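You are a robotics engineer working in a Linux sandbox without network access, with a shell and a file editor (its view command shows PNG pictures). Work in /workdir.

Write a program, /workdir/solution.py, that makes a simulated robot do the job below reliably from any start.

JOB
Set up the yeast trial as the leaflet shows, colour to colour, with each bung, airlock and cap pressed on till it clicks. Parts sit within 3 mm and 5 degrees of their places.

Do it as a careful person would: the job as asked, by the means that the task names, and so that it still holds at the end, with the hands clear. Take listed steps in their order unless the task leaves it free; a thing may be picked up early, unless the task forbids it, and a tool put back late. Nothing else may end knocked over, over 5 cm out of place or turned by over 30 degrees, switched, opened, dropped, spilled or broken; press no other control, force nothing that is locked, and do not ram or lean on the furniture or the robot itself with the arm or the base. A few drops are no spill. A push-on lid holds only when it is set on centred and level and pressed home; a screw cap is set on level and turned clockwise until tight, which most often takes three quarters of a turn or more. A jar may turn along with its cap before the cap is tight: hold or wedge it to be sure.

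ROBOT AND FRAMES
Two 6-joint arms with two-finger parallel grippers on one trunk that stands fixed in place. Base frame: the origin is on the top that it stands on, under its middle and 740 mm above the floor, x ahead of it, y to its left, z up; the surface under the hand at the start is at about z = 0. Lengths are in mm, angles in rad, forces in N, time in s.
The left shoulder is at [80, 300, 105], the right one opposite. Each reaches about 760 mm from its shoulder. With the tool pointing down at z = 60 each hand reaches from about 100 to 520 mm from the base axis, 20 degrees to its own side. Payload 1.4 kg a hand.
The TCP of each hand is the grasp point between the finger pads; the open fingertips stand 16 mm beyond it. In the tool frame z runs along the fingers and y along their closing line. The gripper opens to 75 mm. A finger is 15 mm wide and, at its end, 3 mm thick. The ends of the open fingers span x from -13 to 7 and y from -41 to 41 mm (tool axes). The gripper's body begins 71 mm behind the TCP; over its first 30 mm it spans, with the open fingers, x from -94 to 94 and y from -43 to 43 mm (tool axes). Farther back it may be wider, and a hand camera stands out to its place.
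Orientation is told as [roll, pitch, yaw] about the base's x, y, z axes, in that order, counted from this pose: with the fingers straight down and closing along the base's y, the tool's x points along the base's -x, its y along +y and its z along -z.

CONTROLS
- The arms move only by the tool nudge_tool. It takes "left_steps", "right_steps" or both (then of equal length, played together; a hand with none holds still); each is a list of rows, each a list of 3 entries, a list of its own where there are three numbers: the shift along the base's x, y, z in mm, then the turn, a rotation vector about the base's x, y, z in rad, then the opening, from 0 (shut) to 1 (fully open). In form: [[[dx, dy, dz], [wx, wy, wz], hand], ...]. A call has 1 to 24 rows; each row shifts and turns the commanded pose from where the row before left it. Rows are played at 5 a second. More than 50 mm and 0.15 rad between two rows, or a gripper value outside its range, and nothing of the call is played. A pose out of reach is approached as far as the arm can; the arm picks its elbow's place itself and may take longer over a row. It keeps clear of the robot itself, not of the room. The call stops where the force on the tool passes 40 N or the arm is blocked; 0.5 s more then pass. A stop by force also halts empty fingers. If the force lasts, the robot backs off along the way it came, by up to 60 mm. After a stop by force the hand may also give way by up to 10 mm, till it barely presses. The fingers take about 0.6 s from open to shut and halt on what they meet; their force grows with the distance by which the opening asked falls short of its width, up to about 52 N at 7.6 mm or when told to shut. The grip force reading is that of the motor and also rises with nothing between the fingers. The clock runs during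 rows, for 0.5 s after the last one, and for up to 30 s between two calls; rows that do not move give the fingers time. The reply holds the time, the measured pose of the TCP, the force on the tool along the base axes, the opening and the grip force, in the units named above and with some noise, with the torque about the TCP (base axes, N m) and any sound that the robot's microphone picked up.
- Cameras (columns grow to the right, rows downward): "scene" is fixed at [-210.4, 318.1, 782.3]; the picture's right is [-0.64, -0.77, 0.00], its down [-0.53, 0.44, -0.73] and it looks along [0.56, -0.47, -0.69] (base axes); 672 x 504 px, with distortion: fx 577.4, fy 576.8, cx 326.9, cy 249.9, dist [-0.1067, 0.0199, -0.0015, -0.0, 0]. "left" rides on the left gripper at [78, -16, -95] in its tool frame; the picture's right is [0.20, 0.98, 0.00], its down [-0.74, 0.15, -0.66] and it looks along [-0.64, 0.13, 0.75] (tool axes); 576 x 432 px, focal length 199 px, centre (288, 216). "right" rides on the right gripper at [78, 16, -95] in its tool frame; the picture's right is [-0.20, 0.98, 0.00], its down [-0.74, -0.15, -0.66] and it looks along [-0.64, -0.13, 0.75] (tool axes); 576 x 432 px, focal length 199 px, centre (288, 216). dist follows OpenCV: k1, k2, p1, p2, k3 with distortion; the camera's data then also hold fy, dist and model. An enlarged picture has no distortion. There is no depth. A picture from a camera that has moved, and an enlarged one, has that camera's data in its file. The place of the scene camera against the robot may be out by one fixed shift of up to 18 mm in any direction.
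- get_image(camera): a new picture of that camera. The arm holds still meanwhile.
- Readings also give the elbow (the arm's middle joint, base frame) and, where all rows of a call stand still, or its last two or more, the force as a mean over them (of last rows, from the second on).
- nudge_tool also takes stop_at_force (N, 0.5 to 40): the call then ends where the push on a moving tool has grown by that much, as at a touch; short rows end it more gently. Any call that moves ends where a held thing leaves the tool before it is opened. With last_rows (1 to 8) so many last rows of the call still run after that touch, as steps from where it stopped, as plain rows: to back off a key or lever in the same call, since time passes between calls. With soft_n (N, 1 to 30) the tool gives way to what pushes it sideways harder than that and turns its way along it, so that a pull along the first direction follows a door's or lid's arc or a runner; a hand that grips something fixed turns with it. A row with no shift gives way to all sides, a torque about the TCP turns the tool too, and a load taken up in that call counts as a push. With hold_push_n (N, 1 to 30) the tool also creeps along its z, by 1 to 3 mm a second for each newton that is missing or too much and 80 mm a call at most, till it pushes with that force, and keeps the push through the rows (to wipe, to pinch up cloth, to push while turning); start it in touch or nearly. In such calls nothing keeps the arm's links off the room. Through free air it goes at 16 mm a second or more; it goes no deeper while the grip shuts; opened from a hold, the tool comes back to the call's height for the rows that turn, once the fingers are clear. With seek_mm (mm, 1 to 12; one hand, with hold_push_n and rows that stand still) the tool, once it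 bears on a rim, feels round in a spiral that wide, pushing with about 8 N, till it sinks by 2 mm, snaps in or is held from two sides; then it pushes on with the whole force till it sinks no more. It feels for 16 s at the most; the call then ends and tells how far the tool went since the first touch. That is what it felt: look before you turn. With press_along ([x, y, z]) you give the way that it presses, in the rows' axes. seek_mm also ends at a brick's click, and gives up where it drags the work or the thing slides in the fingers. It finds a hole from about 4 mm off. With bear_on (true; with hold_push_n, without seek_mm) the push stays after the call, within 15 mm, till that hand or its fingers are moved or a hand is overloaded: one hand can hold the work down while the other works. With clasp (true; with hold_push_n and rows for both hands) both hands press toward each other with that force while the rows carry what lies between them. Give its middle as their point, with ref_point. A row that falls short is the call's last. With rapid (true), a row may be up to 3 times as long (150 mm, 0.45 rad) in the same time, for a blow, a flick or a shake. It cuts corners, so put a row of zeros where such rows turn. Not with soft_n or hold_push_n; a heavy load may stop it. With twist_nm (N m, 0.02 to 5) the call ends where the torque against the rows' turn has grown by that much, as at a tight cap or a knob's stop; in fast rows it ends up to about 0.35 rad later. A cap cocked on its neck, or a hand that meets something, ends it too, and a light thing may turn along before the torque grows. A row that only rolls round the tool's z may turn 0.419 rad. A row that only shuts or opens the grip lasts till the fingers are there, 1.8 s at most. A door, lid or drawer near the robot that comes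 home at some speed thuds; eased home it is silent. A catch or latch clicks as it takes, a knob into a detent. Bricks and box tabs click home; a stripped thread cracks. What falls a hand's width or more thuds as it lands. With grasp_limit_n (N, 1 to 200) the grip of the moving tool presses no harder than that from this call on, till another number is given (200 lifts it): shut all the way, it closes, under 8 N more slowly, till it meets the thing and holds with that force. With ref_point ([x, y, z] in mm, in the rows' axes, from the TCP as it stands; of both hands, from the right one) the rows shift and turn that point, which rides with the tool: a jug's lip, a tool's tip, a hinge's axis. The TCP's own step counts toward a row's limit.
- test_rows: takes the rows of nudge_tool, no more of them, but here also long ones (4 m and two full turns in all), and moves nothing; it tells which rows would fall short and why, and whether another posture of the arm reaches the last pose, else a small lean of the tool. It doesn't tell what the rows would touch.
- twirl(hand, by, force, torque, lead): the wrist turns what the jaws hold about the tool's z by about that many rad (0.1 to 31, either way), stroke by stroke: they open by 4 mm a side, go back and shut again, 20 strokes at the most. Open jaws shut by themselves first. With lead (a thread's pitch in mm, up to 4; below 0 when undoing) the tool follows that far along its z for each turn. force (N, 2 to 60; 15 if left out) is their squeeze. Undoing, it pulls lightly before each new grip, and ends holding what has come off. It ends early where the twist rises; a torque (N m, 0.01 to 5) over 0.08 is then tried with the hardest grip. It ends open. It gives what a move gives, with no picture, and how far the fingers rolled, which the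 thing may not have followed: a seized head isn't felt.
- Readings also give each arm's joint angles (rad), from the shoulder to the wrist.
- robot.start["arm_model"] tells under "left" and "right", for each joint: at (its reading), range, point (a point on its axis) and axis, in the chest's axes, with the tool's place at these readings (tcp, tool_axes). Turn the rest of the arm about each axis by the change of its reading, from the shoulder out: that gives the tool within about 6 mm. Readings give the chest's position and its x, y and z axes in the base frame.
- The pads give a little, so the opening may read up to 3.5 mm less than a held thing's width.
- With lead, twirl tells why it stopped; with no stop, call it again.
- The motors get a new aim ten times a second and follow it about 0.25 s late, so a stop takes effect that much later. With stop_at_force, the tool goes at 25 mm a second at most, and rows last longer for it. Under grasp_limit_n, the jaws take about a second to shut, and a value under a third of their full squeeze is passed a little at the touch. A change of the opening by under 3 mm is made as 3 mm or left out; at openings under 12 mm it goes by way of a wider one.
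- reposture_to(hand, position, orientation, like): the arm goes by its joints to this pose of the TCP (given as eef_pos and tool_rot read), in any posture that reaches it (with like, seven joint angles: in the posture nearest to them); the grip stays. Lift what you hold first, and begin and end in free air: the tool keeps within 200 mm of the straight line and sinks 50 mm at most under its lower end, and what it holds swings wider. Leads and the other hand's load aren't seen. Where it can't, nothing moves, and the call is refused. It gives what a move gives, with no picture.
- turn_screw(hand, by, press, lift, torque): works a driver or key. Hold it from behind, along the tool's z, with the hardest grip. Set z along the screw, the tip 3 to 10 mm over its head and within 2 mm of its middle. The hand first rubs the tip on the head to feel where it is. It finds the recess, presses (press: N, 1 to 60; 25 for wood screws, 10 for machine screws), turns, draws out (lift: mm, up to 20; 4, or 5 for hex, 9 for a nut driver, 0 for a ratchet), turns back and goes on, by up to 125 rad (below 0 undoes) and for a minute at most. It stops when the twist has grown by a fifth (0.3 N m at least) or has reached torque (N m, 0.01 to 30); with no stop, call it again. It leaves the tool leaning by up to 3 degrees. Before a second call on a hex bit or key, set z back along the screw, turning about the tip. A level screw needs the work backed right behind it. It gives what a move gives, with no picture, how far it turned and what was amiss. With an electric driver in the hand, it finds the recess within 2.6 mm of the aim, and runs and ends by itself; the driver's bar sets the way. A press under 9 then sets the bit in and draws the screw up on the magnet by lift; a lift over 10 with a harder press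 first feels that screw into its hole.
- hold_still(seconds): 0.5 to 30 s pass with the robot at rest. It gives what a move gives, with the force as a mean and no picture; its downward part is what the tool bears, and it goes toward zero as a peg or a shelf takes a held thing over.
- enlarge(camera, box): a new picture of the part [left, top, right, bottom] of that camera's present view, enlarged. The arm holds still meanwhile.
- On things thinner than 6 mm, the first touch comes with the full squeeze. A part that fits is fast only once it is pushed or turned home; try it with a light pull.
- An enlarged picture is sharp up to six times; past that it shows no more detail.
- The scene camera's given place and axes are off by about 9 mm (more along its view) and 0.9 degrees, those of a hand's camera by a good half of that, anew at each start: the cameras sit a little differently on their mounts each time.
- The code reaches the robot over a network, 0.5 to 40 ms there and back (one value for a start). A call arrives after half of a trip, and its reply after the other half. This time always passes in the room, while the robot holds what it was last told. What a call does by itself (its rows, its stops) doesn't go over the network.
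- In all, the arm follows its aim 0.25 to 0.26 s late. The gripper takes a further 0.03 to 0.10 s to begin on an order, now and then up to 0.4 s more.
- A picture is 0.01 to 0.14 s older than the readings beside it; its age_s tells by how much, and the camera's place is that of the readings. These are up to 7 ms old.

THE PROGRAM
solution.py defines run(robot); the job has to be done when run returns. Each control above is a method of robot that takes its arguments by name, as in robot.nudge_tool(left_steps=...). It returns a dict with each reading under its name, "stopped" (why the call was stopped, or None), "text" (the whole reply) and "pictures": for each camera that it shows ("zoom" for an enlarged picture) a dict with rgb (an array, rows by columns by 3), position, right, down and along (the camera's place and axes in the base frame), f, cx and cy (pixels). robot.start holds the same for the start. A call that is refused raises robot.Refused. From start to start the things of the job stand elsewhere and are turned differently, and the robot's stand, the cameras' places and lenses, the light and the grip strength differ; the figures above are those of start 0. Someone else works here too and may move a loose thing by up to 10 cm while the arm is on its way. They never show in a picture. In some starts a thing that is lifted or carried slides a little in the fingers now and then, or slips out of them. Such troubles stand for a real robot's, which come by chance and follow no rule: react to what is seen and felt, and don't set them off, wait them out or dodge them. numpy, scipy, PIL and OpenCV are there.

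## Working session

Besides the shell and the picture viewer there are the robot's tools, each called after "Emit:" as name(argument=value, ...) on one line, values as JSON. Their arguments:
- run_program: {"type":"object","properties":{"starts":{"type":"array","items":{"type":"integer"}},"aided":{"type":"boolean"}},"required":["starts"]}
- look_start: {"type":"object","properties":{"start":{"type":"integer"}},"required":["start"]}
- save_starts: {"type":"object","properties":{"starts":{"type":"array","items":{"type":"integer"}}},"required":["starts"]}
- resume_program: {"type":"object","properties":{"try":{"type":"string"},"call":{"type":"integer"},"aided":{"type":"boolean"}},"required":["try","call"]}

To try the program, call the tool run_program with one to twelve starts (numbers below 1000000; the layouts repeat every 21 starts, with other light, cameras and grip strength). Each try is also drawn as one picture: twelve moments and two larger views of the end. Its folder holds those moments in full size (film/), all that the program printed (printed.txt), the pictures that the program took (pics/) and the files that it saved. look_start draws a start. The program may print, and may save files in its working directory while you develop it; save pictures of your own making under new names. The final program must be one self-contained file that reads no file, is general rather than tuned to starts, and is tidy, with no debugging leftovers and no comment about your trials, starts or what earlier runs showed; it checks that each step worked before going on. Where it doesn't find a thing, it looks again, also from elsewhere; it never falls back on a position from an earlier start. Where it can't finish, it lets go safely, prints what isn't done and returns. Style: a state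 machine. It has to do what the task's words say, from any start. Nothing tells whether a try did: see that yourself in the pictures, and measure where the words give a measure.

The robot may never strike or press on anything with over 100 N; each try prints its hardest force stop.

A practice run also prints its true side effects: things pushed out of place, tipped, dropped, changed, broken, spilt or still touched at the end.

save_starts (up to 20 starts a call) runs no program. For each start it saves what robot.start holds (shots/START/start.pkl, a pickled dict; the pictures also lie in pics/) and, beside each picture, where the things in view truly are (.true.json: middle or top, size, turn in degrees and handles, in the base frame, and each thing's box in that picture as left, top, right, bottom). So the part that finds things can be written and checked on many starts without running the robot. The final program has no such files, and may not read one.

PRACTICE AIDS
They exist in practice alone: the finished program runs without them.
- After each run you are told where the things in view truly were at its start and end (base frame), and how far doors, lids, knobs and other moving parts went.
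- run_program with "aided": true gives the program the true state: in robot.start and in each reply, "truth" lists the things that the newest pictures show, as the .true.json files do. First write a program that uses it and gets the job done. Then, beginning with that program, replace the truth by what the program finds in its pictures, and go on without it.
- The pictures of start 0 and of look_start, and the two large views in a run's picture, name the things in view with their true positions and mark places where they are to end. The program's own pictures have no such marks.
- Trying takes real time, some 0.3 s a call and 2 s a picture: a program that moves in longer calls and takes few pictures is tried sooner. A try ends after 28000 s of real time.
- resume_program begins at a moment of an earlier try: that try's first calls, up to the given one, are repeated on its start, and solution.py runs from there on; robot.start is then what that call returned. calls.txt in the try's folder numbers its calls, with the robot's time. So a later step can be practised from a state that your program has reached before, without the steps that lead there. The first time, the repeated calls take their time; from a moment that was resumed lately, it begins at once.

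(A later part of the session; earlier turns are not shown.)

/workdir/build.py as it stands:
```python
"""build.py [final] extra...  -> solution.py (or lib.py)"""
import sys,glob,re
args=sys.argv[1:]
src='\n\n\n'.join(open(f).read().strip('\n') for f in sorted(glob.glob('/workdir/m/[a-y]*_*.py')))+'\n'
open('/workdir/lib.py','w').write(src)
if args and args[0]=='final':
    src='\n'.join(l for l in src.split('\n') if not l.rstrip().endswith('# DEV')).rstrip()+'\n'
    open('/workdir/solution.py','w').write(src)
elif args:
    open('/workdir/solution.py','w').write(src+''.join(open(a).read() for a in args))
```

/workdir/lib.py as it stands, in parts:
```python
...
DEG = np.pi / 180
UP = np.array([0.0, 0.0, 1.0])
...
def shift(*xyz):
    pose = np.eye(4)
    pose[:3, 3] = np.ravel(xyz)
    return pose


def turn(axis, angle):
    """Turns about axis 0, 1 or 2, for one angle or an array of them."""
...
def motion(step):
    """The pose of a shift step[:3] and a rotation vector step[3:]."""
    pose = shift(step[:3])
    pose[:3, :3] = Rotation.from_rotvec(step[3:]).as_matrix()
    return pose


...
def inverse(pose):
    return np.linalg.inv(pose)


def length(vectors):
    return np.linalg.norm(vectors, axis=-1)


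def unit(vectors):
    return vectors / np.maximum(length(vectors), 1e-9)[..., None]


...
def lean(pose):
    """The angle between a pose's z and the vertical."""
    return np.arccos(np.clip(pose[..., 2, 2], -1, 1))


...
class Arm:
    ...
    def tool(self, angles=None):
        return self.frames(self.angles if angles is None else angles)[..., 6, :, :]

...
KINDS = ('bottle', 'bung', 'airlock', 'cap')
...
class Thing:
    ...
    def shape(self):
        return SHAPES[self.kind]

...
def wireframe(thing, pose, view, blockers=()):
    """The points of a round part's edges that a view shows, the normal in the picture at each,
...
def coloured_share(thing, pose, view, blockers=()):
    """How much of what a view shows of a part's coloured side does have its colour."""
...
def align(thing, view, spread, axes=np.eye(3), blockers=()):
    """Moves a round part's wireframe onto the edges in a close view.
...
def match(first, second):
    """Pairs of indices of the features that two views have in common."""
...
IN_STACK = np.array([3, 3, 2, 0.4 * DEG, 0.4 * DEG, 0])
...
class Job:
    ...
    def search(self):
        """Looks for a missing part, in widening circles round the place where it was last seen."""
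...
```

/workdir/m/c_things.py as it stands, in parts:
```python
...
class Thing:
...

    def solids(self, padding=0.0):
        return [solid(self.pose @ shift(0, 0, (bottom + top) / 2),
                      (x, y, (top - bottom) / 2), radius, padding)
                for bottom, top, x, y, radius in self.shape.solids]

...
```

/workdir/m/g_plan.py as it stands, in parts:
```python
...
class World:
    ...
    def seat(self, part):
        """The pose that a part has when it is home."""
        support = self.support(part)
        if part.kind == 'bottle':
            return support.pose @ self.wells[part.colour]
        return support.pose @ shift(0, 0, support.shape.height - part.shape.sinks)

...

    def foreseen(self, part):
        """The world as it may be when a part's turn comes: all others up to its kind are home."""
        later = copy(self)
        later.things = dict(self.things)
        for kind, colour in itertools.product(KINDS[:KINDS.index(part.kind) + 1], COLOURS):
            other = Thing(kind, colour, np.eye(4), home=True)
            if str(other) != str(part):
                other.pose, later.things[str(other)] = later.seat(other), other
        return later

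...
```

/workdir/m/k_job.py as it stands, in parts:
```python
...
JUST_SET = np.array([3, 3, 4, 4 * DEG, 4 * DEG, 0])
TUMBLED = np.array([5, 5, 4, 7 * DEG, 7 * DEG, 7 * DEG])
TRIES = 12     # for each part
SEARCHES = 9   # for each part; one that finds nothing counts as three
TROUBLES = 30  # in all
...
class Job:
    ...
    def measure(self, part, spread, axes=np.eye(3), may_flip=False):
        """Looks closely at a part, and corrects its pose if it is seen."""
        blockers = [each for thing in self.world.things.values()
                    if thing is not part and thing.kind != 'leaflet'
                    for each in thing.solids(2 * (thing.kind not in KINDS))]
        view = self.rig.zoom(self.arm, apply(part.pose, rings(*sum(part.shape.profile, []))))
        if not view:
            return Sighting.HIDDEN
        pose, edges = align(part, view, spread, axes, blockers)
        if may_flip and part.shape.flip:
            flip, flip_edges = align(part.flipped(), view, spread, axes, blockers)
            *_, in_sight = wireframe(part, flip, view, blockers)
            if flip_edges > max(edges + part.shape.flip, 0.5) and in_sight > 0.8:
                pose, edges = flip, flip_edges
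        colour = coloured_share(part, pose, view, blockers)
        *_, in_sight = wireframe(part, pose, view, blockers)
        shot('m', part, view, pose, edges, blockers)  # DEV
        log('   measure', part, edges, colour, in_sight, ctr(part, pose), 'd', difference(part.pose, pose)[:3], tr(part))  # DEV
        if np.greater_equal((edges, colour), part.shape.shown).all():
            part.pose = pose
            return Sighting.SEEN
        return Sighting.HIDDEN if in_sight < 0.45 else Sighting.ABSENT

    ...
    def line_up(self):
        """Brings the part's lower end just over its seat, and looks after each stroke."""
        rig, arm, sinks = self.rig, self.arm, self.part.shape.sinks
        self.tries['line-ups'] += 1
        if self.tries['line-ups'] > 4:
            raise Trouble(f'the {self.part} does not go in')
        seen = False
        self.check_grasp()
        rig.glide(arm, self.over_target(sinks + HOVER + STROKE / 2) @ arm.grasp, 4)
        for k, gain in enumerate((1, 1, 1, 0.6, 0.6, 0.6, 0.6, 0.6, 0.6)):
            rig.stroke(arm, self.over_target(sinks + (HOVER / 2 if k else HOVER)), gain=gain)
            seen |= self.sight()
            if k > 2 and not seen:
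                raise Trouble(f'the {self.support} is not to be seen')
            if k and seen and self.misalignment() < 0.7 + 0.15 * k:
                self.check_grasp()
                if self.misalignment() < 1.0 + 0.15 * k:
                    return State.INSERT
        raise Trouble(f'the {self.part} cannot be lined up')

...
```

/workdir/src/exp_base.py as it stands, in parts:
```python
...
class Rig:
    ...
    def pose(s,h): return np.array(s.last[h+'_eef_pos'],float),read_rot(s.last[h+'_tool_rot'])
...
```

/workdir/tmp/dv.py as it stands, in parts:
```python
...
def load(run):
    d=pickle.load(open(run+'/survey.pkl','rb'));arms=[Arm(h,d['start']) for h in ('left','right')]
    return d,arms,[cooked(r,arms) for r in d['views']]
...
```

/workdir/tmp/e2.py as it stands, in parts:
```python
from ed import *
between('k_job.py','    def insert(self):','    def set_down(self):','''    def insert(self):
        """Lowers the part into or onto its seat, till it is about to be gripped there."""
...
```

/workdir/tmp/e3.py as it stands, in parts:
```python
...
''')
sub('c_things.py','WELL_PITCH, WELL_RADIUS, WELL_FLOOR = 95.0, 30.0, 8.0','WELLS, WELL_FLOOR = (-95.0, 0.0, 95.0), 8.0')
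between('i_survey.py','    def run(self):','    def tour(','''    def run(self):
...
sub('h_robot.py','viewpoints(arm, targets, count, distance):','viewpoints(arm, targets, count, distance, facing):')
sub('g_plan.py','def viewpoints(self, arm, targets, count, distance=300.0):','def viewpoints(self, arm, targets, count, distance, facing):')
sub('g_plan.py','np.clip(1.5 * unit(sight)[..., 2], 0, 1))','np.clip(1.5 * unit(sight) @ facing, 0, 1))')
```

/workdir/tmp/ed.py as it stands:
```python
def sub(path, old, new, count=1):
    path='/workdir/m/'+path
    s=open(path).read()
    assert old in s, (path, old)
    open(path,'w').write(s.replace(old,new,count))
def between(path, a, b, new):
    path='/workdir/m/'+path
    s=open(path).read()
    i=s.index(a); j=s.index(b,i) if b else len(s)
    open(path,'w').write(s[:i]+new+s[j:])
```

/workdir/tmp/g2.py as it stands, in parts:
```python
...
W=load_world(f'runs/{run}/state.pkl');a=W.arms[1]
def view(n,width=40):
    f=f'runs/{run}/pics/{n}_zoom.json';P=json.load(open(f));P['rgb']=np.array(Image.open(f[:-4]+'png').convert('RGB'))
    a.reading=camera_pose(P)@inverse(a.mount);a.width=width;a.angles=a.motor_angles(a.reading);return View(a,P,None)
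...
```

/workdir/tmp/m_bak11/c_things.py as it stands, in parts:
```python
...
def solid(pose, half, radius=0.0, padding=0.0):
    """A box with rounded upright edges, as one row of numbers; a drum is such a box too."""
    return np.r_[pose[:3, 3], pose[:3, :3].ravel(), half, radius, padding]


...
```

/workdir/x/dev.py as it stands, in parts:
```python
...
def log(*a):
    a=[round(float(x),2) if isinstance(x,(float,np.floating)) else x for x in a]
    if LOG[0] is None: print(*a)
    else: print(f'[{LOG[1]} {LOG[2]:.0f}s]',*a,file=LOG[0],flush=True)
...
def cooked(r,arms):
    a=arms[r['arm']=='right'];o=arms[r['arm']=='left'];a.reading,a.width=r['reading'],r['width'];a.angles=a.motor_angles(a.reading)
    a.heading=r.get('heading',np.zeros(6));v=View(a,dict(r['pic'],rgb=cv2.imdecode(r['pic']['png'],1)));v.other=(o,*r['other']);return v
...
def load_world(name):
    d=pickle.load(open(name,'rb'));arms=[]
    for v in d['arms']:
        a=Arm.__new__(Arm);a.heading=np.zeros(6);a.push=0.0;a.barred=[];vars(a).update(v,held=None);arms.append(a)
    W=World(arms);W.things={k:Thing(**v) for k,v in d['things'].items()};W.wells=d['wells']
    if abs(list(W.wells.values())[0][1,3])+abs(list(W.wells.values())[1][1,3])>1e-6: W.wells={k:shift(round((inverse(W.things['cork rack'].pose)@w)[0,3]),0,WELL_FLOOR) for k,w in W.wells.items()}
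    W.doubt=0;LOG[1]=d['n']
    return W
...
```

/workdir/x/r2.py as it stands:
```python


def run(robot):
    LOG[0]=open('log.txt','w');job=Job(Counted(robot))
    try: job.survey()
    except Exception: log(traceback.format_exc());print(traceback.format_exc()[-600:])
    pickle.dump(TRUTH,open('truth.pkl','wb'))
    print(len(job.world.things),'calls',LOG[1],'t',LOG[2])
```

```bash
cd /workdir && cat tmp/r2.py tmp/dv.py | head -50; cat > tmp/q2.py <<'EOF'
from r2 import *
import re,glob,collections
from multiprocessing import Pool
def one(run):
    out=[];W=load_world(f'{run}/state.pkl');st=None;part=None;want={}
    for l in open(f'{run}/log.txt'):
        m=re.match(r'\[(\d+) \d+s\] ([A-Z_]+) ?(.*)',l)
        if m and m[2] not in('SOUND','STOP','BARRED','TROUBLE'): st,part=m[2],m[3].strip()
        m=re.search(r'\[(\d+) .*measure (\w+) (\w+)',l)
        if m and st=='LINE_UP' and f'{m[2]} {m[3]}'!=part: want[int(m[1])]=m[3]
    for n,k in want.items():
        f=f'{run}/fits/{n:04d}_m_{k}.pkl'
        if not os.path.exists(f): continue
        d=pickle.load(open(f,'rb'));v=cooked(d['views'][0],W.arms);v.arm.held=d['load'] and Thing(*d['load'])
        t=Thing(d['kind'],d['colour'],d['prior']);B=d['blockers']
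        p0,e0=align(t,v,IN_STACK,np.eye(3),B)
        t.pose=shift(t.middle-t.shape.middle*UP)
        p1,e1=align(t,v,IN_STACK,np.eye(3),B)
        s=wireframe(t,p0,v,B)[2];top=[0,0,t.shape.height,1]
        out.append((run[5:],n,k,s,e0,e1,lean(p0)/DEG,lean(p1)/DEG,length((p0@top-p1@top)[:2]),(p0@top-p1@top)[2],lean(inverse(p0)@p1)/DEG,d['score']))
    return out
if __name__=='__main__':
    R=sum(Pool(2).map(one,sorted(glob.glob('runs/04[56]_*'))),[]);pickle.dump(R,open('tmp/q2.pkl','wb'))
    for k in KINDS[:3]:
        v=np.array([r[3:] for r in R if r[2]==k]);print(k,len(v))
        for name,c in (('e1-e0',v[:,2]-v[:,1]),('lean0',v[:,3]),('lean1',v[:,4]),('dtop',v[:,5]),('dz',v[:,6]),('dl',v[:,7]),('repro',v[:,1]-v[:,8])): print('  ',name,np.percentile(c,[0,1,10,50,90,99,100]).round(2).tolist())
    for r in R:
        if r[8]>0.5 or r[5]<r[4]-0.06: print(r[:3],np.round(r[3:],2).tolist())
EOF
time ./py tmp/q2.py
```

```text
from w import *
def real(s):
    W=load_world(glob.glob(f'runs/029_start{s}/state.pkl')[0])
    for a in W.arms: a.angles=a.rest.copy()
    return W
if __name__=='__main__':
  for s,n in ((113,'yellow airlock'),(113,'red cap'),(116,'blue airlock'),(118,'red airlock'),(19,'yellow airlock'),(19,'red cap'),(123,'yellow airlock')):
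    W=real(s) if s>100 else tworld(s);p=W.things[n];print(s,n,p.middle.round(),p.pose[:3,2].round(2))
    for a in W.arms:
        sol=W.obstacles(a,[p],parked=True)
        if length(p.middle[:2]-a.foot[:2,3])>780: continue
        G=[(h,w,z) for h,w in ((8,9),(15,9),(34,34),(40,34),(58,34),(76,34),(83,34)) for z in (13,)] if p.kind=='airlock' else [(8,41,12),(8,41,15)]
        for h,w,z in G:
            out=[]
            for mis in (0,12,24):
                poses=np.array([shift(0,0,h)@turn(0,m*DEG)@turn(1,np.pi-t)@shift(-1,0,-z) for t in np.arange(-180,180,4)*DEG for m in {mis,-mis}])
                tools=(p.pose@turn(2,np.arange(0,360,5)*DEG)@poses[:,None]).reshape(-1,4,4)
                q=a.solve(tools);ok=(leeway(q)>.03)&(np.abs(tools[:,2,1])<.5);q=q[ok];tools=tools[ok]
                if not len(q): out.append('-');continue
                c=W.clearance(a,q,w+16,sol);i=c.argmax()
                out.append(f'{c[i]:.0f} tilt {180-lean(tools[i])/DEG:.0f} slant {np.arcsin(tools[i][2,1])/DEG:.0f} lee {leeway(q[i])/DEG:.0f}')
            print('  ',a.name,h,z,out)
from lib import *
exec(open('x/dev.py').read())
import glob,json,sys
def load(run):
    d=pickle.load(open(run+'/survey.pkl','rb'));arms=[Arm(h,d['start']) for h in ('left','right')]
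    return d,arms,[cooked(r,arms) for r in d['views']]
def truth(s):
    T={}
    for f in glob.glob(f'shots/{s%21}/pics/*.true.json'):
        for t in json.load(open(f))['things']: T[t['name'].replace('trial ','').replace('dust ','')]=t
    return T
def sheet(ims,cols,f='tmp/a.png'):
    ims=list(ims);ims+=[ims[0]*0]*(-len(ims)%cols);cv2.imwrite(f,np.vstack([np.hstack(ims[i:i+cols]) for i in range(0,len(ims),cols)]))
import lib
for _n in ('log','trace','shot','tr','ctr'): setattr(lib,_n,globals()[_n])
def fitfile(run,pat,state=None):
    W=load_world(state or open('resume.txt').read().strip());out=[]
    for f in sorted(glob.glob(f'runs/{run}/fits/{pat}.pkl')):
        d=pickle.load(open(f,'rb'));t=Thing(d['kind'],d['colour'],d['prior']);V=[cooked(r,W.arms) for r in d['views']]
        d['n']=int(f.split('/')[-1][:4]);d['tool']=V[0].arm.tool();out.append((d,t,V))
    return W,out
def setup(d,t,V):
    v=V[-1];v.arm.held=t if d['held'] else (d.get('load') and Thing(*d['load'])) or None
    v.arm.angles=v.arm.motor_angles(v.reading)
    B=[Thing(*b) for b in d['blockers']] if 'blockers' in d else [v.arm.held] if v.arm.held and not d['held'] else []
    sp=(IN_HAND,d['tool'][:3,:3]) if d['held'] else (IN_STACK,np.eye(3)) if t.pose[2,3]>5 and lean(t.pose)<.3 else (AT_REST,np.eye(3))
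    return v,sp,Bmultiprocessing.pool.RemoteTraceback: 
"""
Traceback (most recent call last):
  File "/workdir/tmp/q2.py", line 5, in one
    out=[];W=load_world(f'{run}/state.pkl');st=None;part=None;want={}
             ~~~~~~~~~~^^^^^^^^^^^^^^^^^^^^
  File "<string>", line 60, in load_world
FileNotFoundError: [Errno 2] No such file or directory: 'runs/045_start0/state.pkl'
"""

The above exception was the direct cause of the following exception:

Traceback (most recent call last):
  File "/workdir/tmp/q2.py", line 23, in <module>
    R=sum(Pool(2).map(one,sorted(glob.glob('runs/04[56]_*'))),[]);pickle.dump(R,open('tmp/q2.pkl','wb'))
          ~~~~~~~~~~~^^^^^^^^^^^^^^^^^^^^^^^^^^^^^^^^^^^^^^^^
FileNotFoundError: [Errno 2] No such file or directory: 'runs/045_start0/state.pkl'

real	3m23.127s
user	6m12.314s
sys	0m11.116s
```

```bash
cd /workdir && sed -i "s#sorted(glob.glob('runs/04\[56\]_\*'))#[r for r in sorted(glob.glob('runs/046_*')) if os.path.exists(r+'/state.pkl')]#" tmp/q2.py && time ./py tmp/q2.py
```

```text
bottle 118
   e1-e0 [-0.02, -0.02, -0.01, 0.0, 0.01, 0.02, 0.02]
   lean0 [0.03, 0.04, 0.07, 0.19, 0.3, 0.4, 0.5]
   lean1 [0.02, 0.02, 0.07, 0.17, 0.29, 0.38, 0.45]
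   dtop [0.0, 0.0, 0.01, 0.04, 0.12, 0.19, 0.28]
   dz [-0.33, -0.25, -0.09, -0.0, 0.06, 0.15, 0.18]
   dl [0.0, 0.0, 0.01, 0.03, 0.08, 0.14, 0.14]
   repro [-0.0, -0.0, 0.0, 0.0, 0.0, 0.0, 0.0]
bung 132
   e1-e0 [-0.1, -0.08, -0.02, -0.0, 0.01, 0.02, 0.03]
   lean0 [0.06, 0.08, 0.14, 0.65, 1.85, 2.56, 2.62]
   lean1 [0.0, 0.07, 0.14, 0.48, 1.13, 1.71, 1.72]
   dtop [0.0, 0.0, 0.01, 0.04, 0.1, 0.2, 0.33]
   dz [-2.65, -0.68, -0.06, 0.02, 0.18, 0.49, 0.49]
   dl [0.0, 0.01, 0.04, 0.16, 0.54, 1.57, 1.76]
   repro [-0.0, -0.0, 0.0, 0.0, 0.0, 0.0, 0.0]
airlock 123
   e1-e0 [-0.07, -0.05, -0.02, -0.0, 0.01, 0.04, 0.04]
   lean0 [0.04, 0.05, 0.24, 0.86, 1.7, 2.06, 2.12]
   lean1 [0.01, 0.05, 0.14, 0.37, 0.73, 0.96, 0.99]
   dtop [0.01, 0.02, 0.07, 0.48, 1.08, 3.33, 4.07]
   dz [-7.88, -3.23, -0.46, 0.01, 0.3, 0.8, 0.95]
   dl [0.02, 0.02, 0.06, 0.44, 1.43, 2.01, 2.09]
   repro [-0.0, -0.0, 0.0, 0.0, 0.0, 0.0, 0.0]
('046_start3150', 844, 'airlock') [0.77, 0.49, 0.53, 0.37, 0.79, 0.77, 0.22, 1.14, 0.49]
('046_start3150', 853, 'airlock') [0.74, 0.51, 0.53, 0.46, 0.75, 0.62, 0.5, 1.15, 0.51]
('046_start3150', 907, 'airlock') [0.75, 0.46, 0.47, 0.82, 0.39, 0.62, 0.32, 0.44, 0.46]
('046_start3152', 787, 'airlock') [0.75, 0.59, 0.58, 0.96, 0.23, 0.61, -0.46, 1.14, 0.59]
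('046_start3152', 790, 'airlock') [0.73, 0.57, 0.56, 0.93, 0.28, 0.63, 0.13, 0.66, 0.57]
('046_start3152', 893, 'airlock') [0.72, 0.62, 0.61, 1.1, 0.64, 1.04, 0.77, 0.46, 0.62]
('046_start3152', 896, 'airlock') [0.73, 0.61, 0.61, 1.1, 0.27, 0.65, -0.08, 0.84, 0.61]
('046_start3152', 899, 'airlock') [0.74, 0.62, 0.59, 1.18, 0.1, 1.11, 0.03, 1.24, 0.62]
('046_start3152', 902, 'airlock') [0.75, 0.62, 0.57, 1.18, 0.24, 1.11, -0.05, 1.31, 0.62]
('046_start3152', 905, 'airlock') [0.73, 0.63, 0.62, 1.26, 0.06, 1.24, 0.14, 1.27, 0.63]
('046_start3158', 902, 'airlock') [0.73, 0.53, 0.5, 1.39, 0.66, 0.63, 0.08, 0.74, 0.53]
('046_start3158', 906, 'airlock') [0.7, 0.54, 0.54, 1.76, 0.36, 0.88, -0.5, 1.51, 0.54]
('046_start3158', 950, 'airlock') [0.76, 0.6, 0.6, 1.47, 0.53, 0.67, -0.3, 1.18, 0.6]
('046_start3158', 953, 'airlock') [0.75, 0.6, 0.6, 1.58, 0.48, 0.65, -0.33, 1.26, 0.6]
('046_start3159', 754, 'airlock') [0.77, 0.53, 0.51, 1.13, 0.19, 0.8, -0.35, 1.24, 0.53]
('046_start3159', 757, 'airlock') [0.77, 0.54, 0.53, 1.27, 0.29, 0.75, -0.35, 1.22, 0.54]
('046_start3159', 760, 'airlock') [0.75, 0.54, 0.56, 1.23, 0.3, 0.73, -0.37, 1.25, 0.54]
('046_start3161', 754, 'airlock') [0.8, 0.59, 0.57, 0.86, 0.19, 0.51, -0.49, 1.05, 0.59]
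('046_start3161', 797, 'airlock') [0.77, 0.59, 0.59, 1.57, 0.46, 0.82, -0.11, 1.16, 0.59]
('046_start3161', 800, 'airlock') [0.75, 0.6, 0.62, 1.11, 0.4, 0.75, 0.19, 0.72, 0.6]
('046_start3161', 852, 'airlock') [0.77, 0.56, 0.55, 1.37, 0.48, 1.04, 0.29, 0.89, 0.56]
('046_start3163', 723, 'airlock') [0.76, 0.55, 0.58, 0.82, 0.63, 1.08, 0.2, 1.4, 0.55]
('046_start3163', 726, 'airlock') [0.72, 0.59, 0.57, 1.03, 0.37, 1.26, -0.04, 1.38, 0.59]
('046_start3163', 838, 'airlock') [0.8, 0.56, 0.55, 1.16, 0.64, 0.79, 0.29, 0.52, 0.56]
('046_start3163', 841, 'airlock') [0.75, 0.58, 0.59, 1.3, 0.39, 0.73, -0.04, 0.96, 0.58]
('046_start3163', 844, 'airlock') [0.75, 0.59, 0.59, 1.37, 0.45, 1.0, 0.26, 0.92, 0.59]
('046_start3163', 847, 'airlock') [0.75, 0.6, 0.6, 1.45, 0.43, 0.88, 0.03, 1.04, 0.6]
('046_start3163', 850, 'airlock') [0.76, 0.59, 0.58, 1.44, 0.13, 0.86, -0.22, 1.38, 0.59]
('046_start3165', 811, 'bung') [0.84, 0.9, 0.83, 2.57, 1.03, 0.07, 0.46, 1.54, 0.9]
('046_start3165', 814, 'bung') [0.85, 0.88, 0.79, 2.62, 1.04, 0.09, 0.49, 1.58, 0.88]
('046_start3165', 817, 'bung') [0.77, 0.92, 0.83, 2.53, 1.18, 0.09, 0.41, 1.38, 0.92]
('046_start3165', 912, 'airlock') [0.78, 0.45, 0.41, 2.12, 0.21, 1.64, -0.05, 2.0, 0.45]
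('046_start3165', 915, 'airlock') [0.73, 0.46, 0.44, 2.05, 0.38, 1.38, -0.05, 1.73, 0.46]
('046_start3165', 918, 'airlock') [0.74, 0.45, 0.44, 1.99, 0.46, 0.98, -0.35, 1.56, 0.45]
('046_start3165', 921, 'airlock') [0.73, 0.44, 0.44, 2.03, 0.57, 1.32, 0.17, 1.46, 0.44]
('046_start3165', 924, 'airlock') [0.72, 0.46, 0.43, 2.06, 0.29, 1.73, 0.21, 1.79, 0.46]
('046_start3165', 970, 'airlock') [0.71, 0.39, 0.38, 1.14, 0.29, 3.78, -3.02, 1.35, 0.39]
('046_start3165', 973, 'airlock') [0.72, 0.4, 0.38, 1.67, 0.27, 4.07, -3.29, 1.69, 0.4]
('046_start3165', 991, 'airlock') [0.8, 0.42, 0.42, 1.77, 0.18, 1.06, 0.3, 1.89, 0.42]
('046_start3165', 994, 'airlock') [0.77, 0.4, 0.44, 1.75, 0.38, 0.84, 0.67, 2.09, 0.4]
('046_start3165', 997, 'airlock') [0.78, 0.39, 0.43, 1.7, 0.35, 0.88, 0.57, 2.01, 0.39]
('046_start3166', 705, 'airlock') [0.79, 0.46, 0.4, 1.19, 0.21, 1.14, -7.88, 1.4, 0.46]
('046_start3166', 708, 'airlock') [0.76, 0.52, 0.5, 1.16, 0.36, 1.07, -0.27, 1.51, 0.52]
('046_start3166', 800, 'airlock') [0.74, 0.47, 0.47, 0.72, 0.41, 0.67, 0.27, 0.51, 0.47]
('046_start3166', 803, 'airlock') [0.72, 0.49, 0.48, 0.62, 0.4, 0.55, 0.29, 0.31, 0.49]
('046_start3166', 807, 'airlock') [0.73, 0.48, 0.47, 0.68, 0.39, 0.77, 0.54, 0.34, 0.48]
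('046_start3167', 610, 'bung') [0.32, 0.94, 0.87, 0.75, 0.52, 0.06, -0.15, 0.29, 0.94]
('046_start3167', 662, 'airlock') [0.75, 0.47, 0.48, 0.9, 0.21, 0.55, -0.47, 1.11, 0.47]
('046_start3167', 740, 'airlock') [0.77, 0.54, 0.49, 1.4, 0.32, 0.54, -0.68, 1.2, 0.54]
('046_start3167', 743, 'airlock') [0.71, 0.53, 0.52, 1.73, 0.45, 0.84, -0.28, 1.31, 0.53]
('046_start3167', 746, 'airlock') [0.74, 0.53, 0.54, 1.6, 0.36, 0.76, -0.41, 1.31, 0.53]
('046_start3167', 749, 'airlock') [0.75, 0.54, 0.52, 1.64, 0.31, 0.75, -0.51, 1.43, 0.54]
('046_start3167', 753, 'airlock') [0.73, 0.55, 0.54, 1.72, 0.34, 0.88, -0.39, 1.44, 0.55]
('046_start3167', 791, 'airlock') [0.76, 0.47, 0.45, 1.72, 0.57, 0.82, -0.31, 1.35, 0.47]
('046_start3167', 794, 'airlock') [0.71, 0.48, 0.47, 1.86, 0.73, 0.98, -0.02, 1.23, 0.48]
('046_start3168', 740, 'airlock') [0.74, 0.56, 0.56, 1.07, 0.39, 1.04, -0.02, 1.24, 0.56]
('046_start3170', 638, 'airlock') [0.77, 0.47, 0.48, 0.88, 0.33, 0.75, -0.5, 0.56, 0.47]
('046_start3170', 697, 'airlock') [0.77, 0.47, 0.47, 0.72, 0.25, 0.87, 0.46, 0.49, 0.47]
('046_start3170', 743, 'airlock') [0.72, 0.45, 0.48, 0.67, 0.69, 1.38, 0.95, 0.85, 0.45]
('046_start3170', 746, 'airlock') [0.74, 0.45, 0.47, 0.89, 0.59, 1.01, 0.81, 0.76, 0.45]
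real	3m6.841s
user	5m44.996s
sys	0m11.848s
```

```bash
cd /workdir && cat > tmp/e.py <<'EOF'
from ed import *
sub('c_things.py', '''    def solids(self, padding=0.0):
        return [solid(self.pose @ shift(0, 0, (bottom + top) / 2),''', '''    def righted(self, most):
        """Its pose, turned about its middle till it leans no more than this."""
        back = max(lean(self.pose) - most, 0) * unit(np.cross(self.pose[:3, 2], UP))
        return motion(np.r_[self.middle, back]) @ shift(-self.middle) @ self.pose

    def solids(self, padding=0.0):
        return [solid(self.pose @ shift(0, 0, (bottom + top) / 2),''')
sub('g_plan.py', '''    def foreseen(self, part):''', '''    def restack(self, colour):
        """Takes the parts of one colour that are home to be exactly on their seats."""
        for kind in KINDS:
            if (part := self.things.get(f'{colour} {kind}')) and part.home:
                part.pose = self.seat(part)

    def foreseen(self, part):''')
sub('k_job.py', '''TUMBLED = np.array([5, 5, 4, 7 * DEG, 7 * DEG, 7 * DEG])
''', '''TUMBLED = np.array([5, 5, 4, 7 * DEG, 7 * DEG, 7 * DEG])
SEEMING_LEAN = 1.8 * DEG  # of a part that is home, and so stands upright
''')
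sub('k_job.py', '''        blockers = [each for thing in self.world.things.values()
                    if thing is not part and thing.kind != 'leaflet'
''', '''        if part.home:
            part.pose = part.righted(SEEMING_LEAN)
        blockers = [each for thing in self.world.things.values()
                    if thing is not part and thing.kind != 'leaflet'
''')
sub('k_job.py', '''            if k > 2 and not seen:
                raise Trouble''', '''            if k > 2 and not seen:
                self.world.restack(self.part.colour)
                raise Trouble''')
EOF
PYTHONPATH=tmp python3 tmp/e.py && cat > tmp/g4.py <<'EOF'
exec(open('tmp/g2.py').read().split("t=W.things['blue airlock']")[0])
air=W.things['blue airlock'];bung=W.things['blue bung'];ims=[]
def B(t): return [s for o in W.things.values() if o is not t and o.kind not in('leaflet','cap') and str(o)!='red airlock' for s in o.solids(2*(o.kind not in KINDS))]
v=view(564,33);a.held=air
best=None
for dz in (25,35,45,55):
    air.pose=shift(0,0,dz)@W.seat(air);p,e=align(air,v,JUST_SET,np.eye(3),B(air))
    if best is None or e>best[0]: best=(e,p)
air.pose=best[1];grasp=inverse(air.pose)@a.tool();b0=bung.pose
for most in (90*DEG,SEEMING_LEAN):
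    bung.pose=b0;a.held=air
    for n in (569,572,575,578,581):
        v=view(n,33);air.pose=a.tool()@inverse(grasp);bung.pose=bung.righted(most)
        p,e=align(bung,v,IN_STACK,np.eye(3),B(bung));print(n,round(e,2),ctr(bung,p));bung.pose=p
    air.pose=W.seat(air);a.held=None
    for n in (597,783,786,833):
        v=view(n,40 if n>600 else 48);air.pose=air.righted(most)
        cap=Thing('cap','blue',a.tool()@inverse(shift(0,0,10)@turn(1,np.pi-30*DEG)@shift(-1,0,-12)))
        bl=B(air)+(cap.solids() if n>600 else [])
        p,e=align(air,v,IN_STACK,np.eye(3),bl);c=coloured_share(air,p,v,bl);print('   air',n,round(e,2),round(c,2),ctr(air,p))
        if e>=.3 and c>=.22: air.pose=p
t=Thing('airlock','red',shift(100,50,20)@turn(2,1)@turn(1,.2));m=t.middle;t.pose=t.righted(.05);print(m,t.middle,lean(t.pose),t.pose[:3,2]/DEG)
t=Thing('airlock','red',shift(100,50,20));print(t.righted(.05))
EOF
./py tmp/g4.py
```

```text
569 0.79 [380.7 -92.  135.8] lean 2.0
572 0.84 [381.5 -92.3 139.4] lean 3.4
575 0.67 [381.9 -92.5 138.7] lean 4.5
578 0.72 [380.9 -92.1 135.9] lean 5.9
581 0.79 [381.  -92.  132.9] lean 6.1
   air 597 0.36 0.46 [379.5 -91.9 170.9] lean 5.3
   air 783 0.31 0.95 [384.  -92.7 169.6] lean 4.9
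   air 786 0.32 0.88 [383.7 -92.6 169.5] lean 4.4
   air 833 0.36 0.94 [383.2 -92.9 169.5] lean 4.2
569 0.79 [380.7 -92.  135.8] lean 2.0
572 0.82 [381.4 -92.3 138.4] lean 3.4
575 0.65 [381.1 -92.3 137.2] lean 0.4
578 0.72 [380.8 -92.2 135.2] lean 0.3
581 0.73 [380.7 -92.1 134.8] lean 0.3
   air 597 0.57 0.5 [380.9 -93.6 170.1] lean 0.5
   air 783 0.47 0.95 [382.7 -93.3 170.5] lean 0.4
   air 786 0.46 0.9 [382.3 -92.7 170.6] lean 0.6
   air 833 0.46 0.95 [382.  -92.6 170.7] lean 0.6
[106.   59.4  74.9] [106.   59.4  74.9] 0.049999999999997054 [ 1.5  2.4 57.2]
[[  1.   0.   0. 100.]
 [  0.   1.   0.  50.]
 [  0.   0.   1.  20.]
 [  0.   0.   0.   1.]]
```

```bash
cd /workdir && python3 build.py final && python3 tmp/lint.py 100; diff tmp/final_047.py solution.py; cp solution.py tmp/final_048.py
```

```text
2402 lines
long Counter()
never read ['_', '__init__', '__str__', 'approach', 'carry', 'check', 'choose', 'engage', 'finish', 'grip', 'insert', 'let_go', 'lift', 'line_up', 'loosen', 'press', 'recover', 'release', 'set_down', 'survey']
undefined {'trouble', 'refusal'}
468a469,473
>     def righted(self, most):
>         """Its pose, turned about its middle till it leans no more than this."""
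>         back = max(lean(self.pose) - most, 0) * unit(np.cross(self.pose[:3, 2], UP))
>         return motion(np.r_[self.middle, back]) @ shift(-self.middle) @ self.pose
> 
1220a1226,1231
>     def restack(self, colour):
>         """Takes the parts of one colour that are home to be exactly on their seats."""
>         for kind in KINDS:
>             if (part := self.things.get(f'{colour} {kind}')) and part.home:
>                 part.pose = self.seat(part)
> 
1920a1932
> SEEMING_LEAN = 1.8 * DEG  # of a part that is home, and so stands upright
1999a2012,2013
>         if part.home:
>             part.pose = part.righted(SEEMING_LEAN)
2219a2234
>                 self.world.restack(self.part.colour)
```

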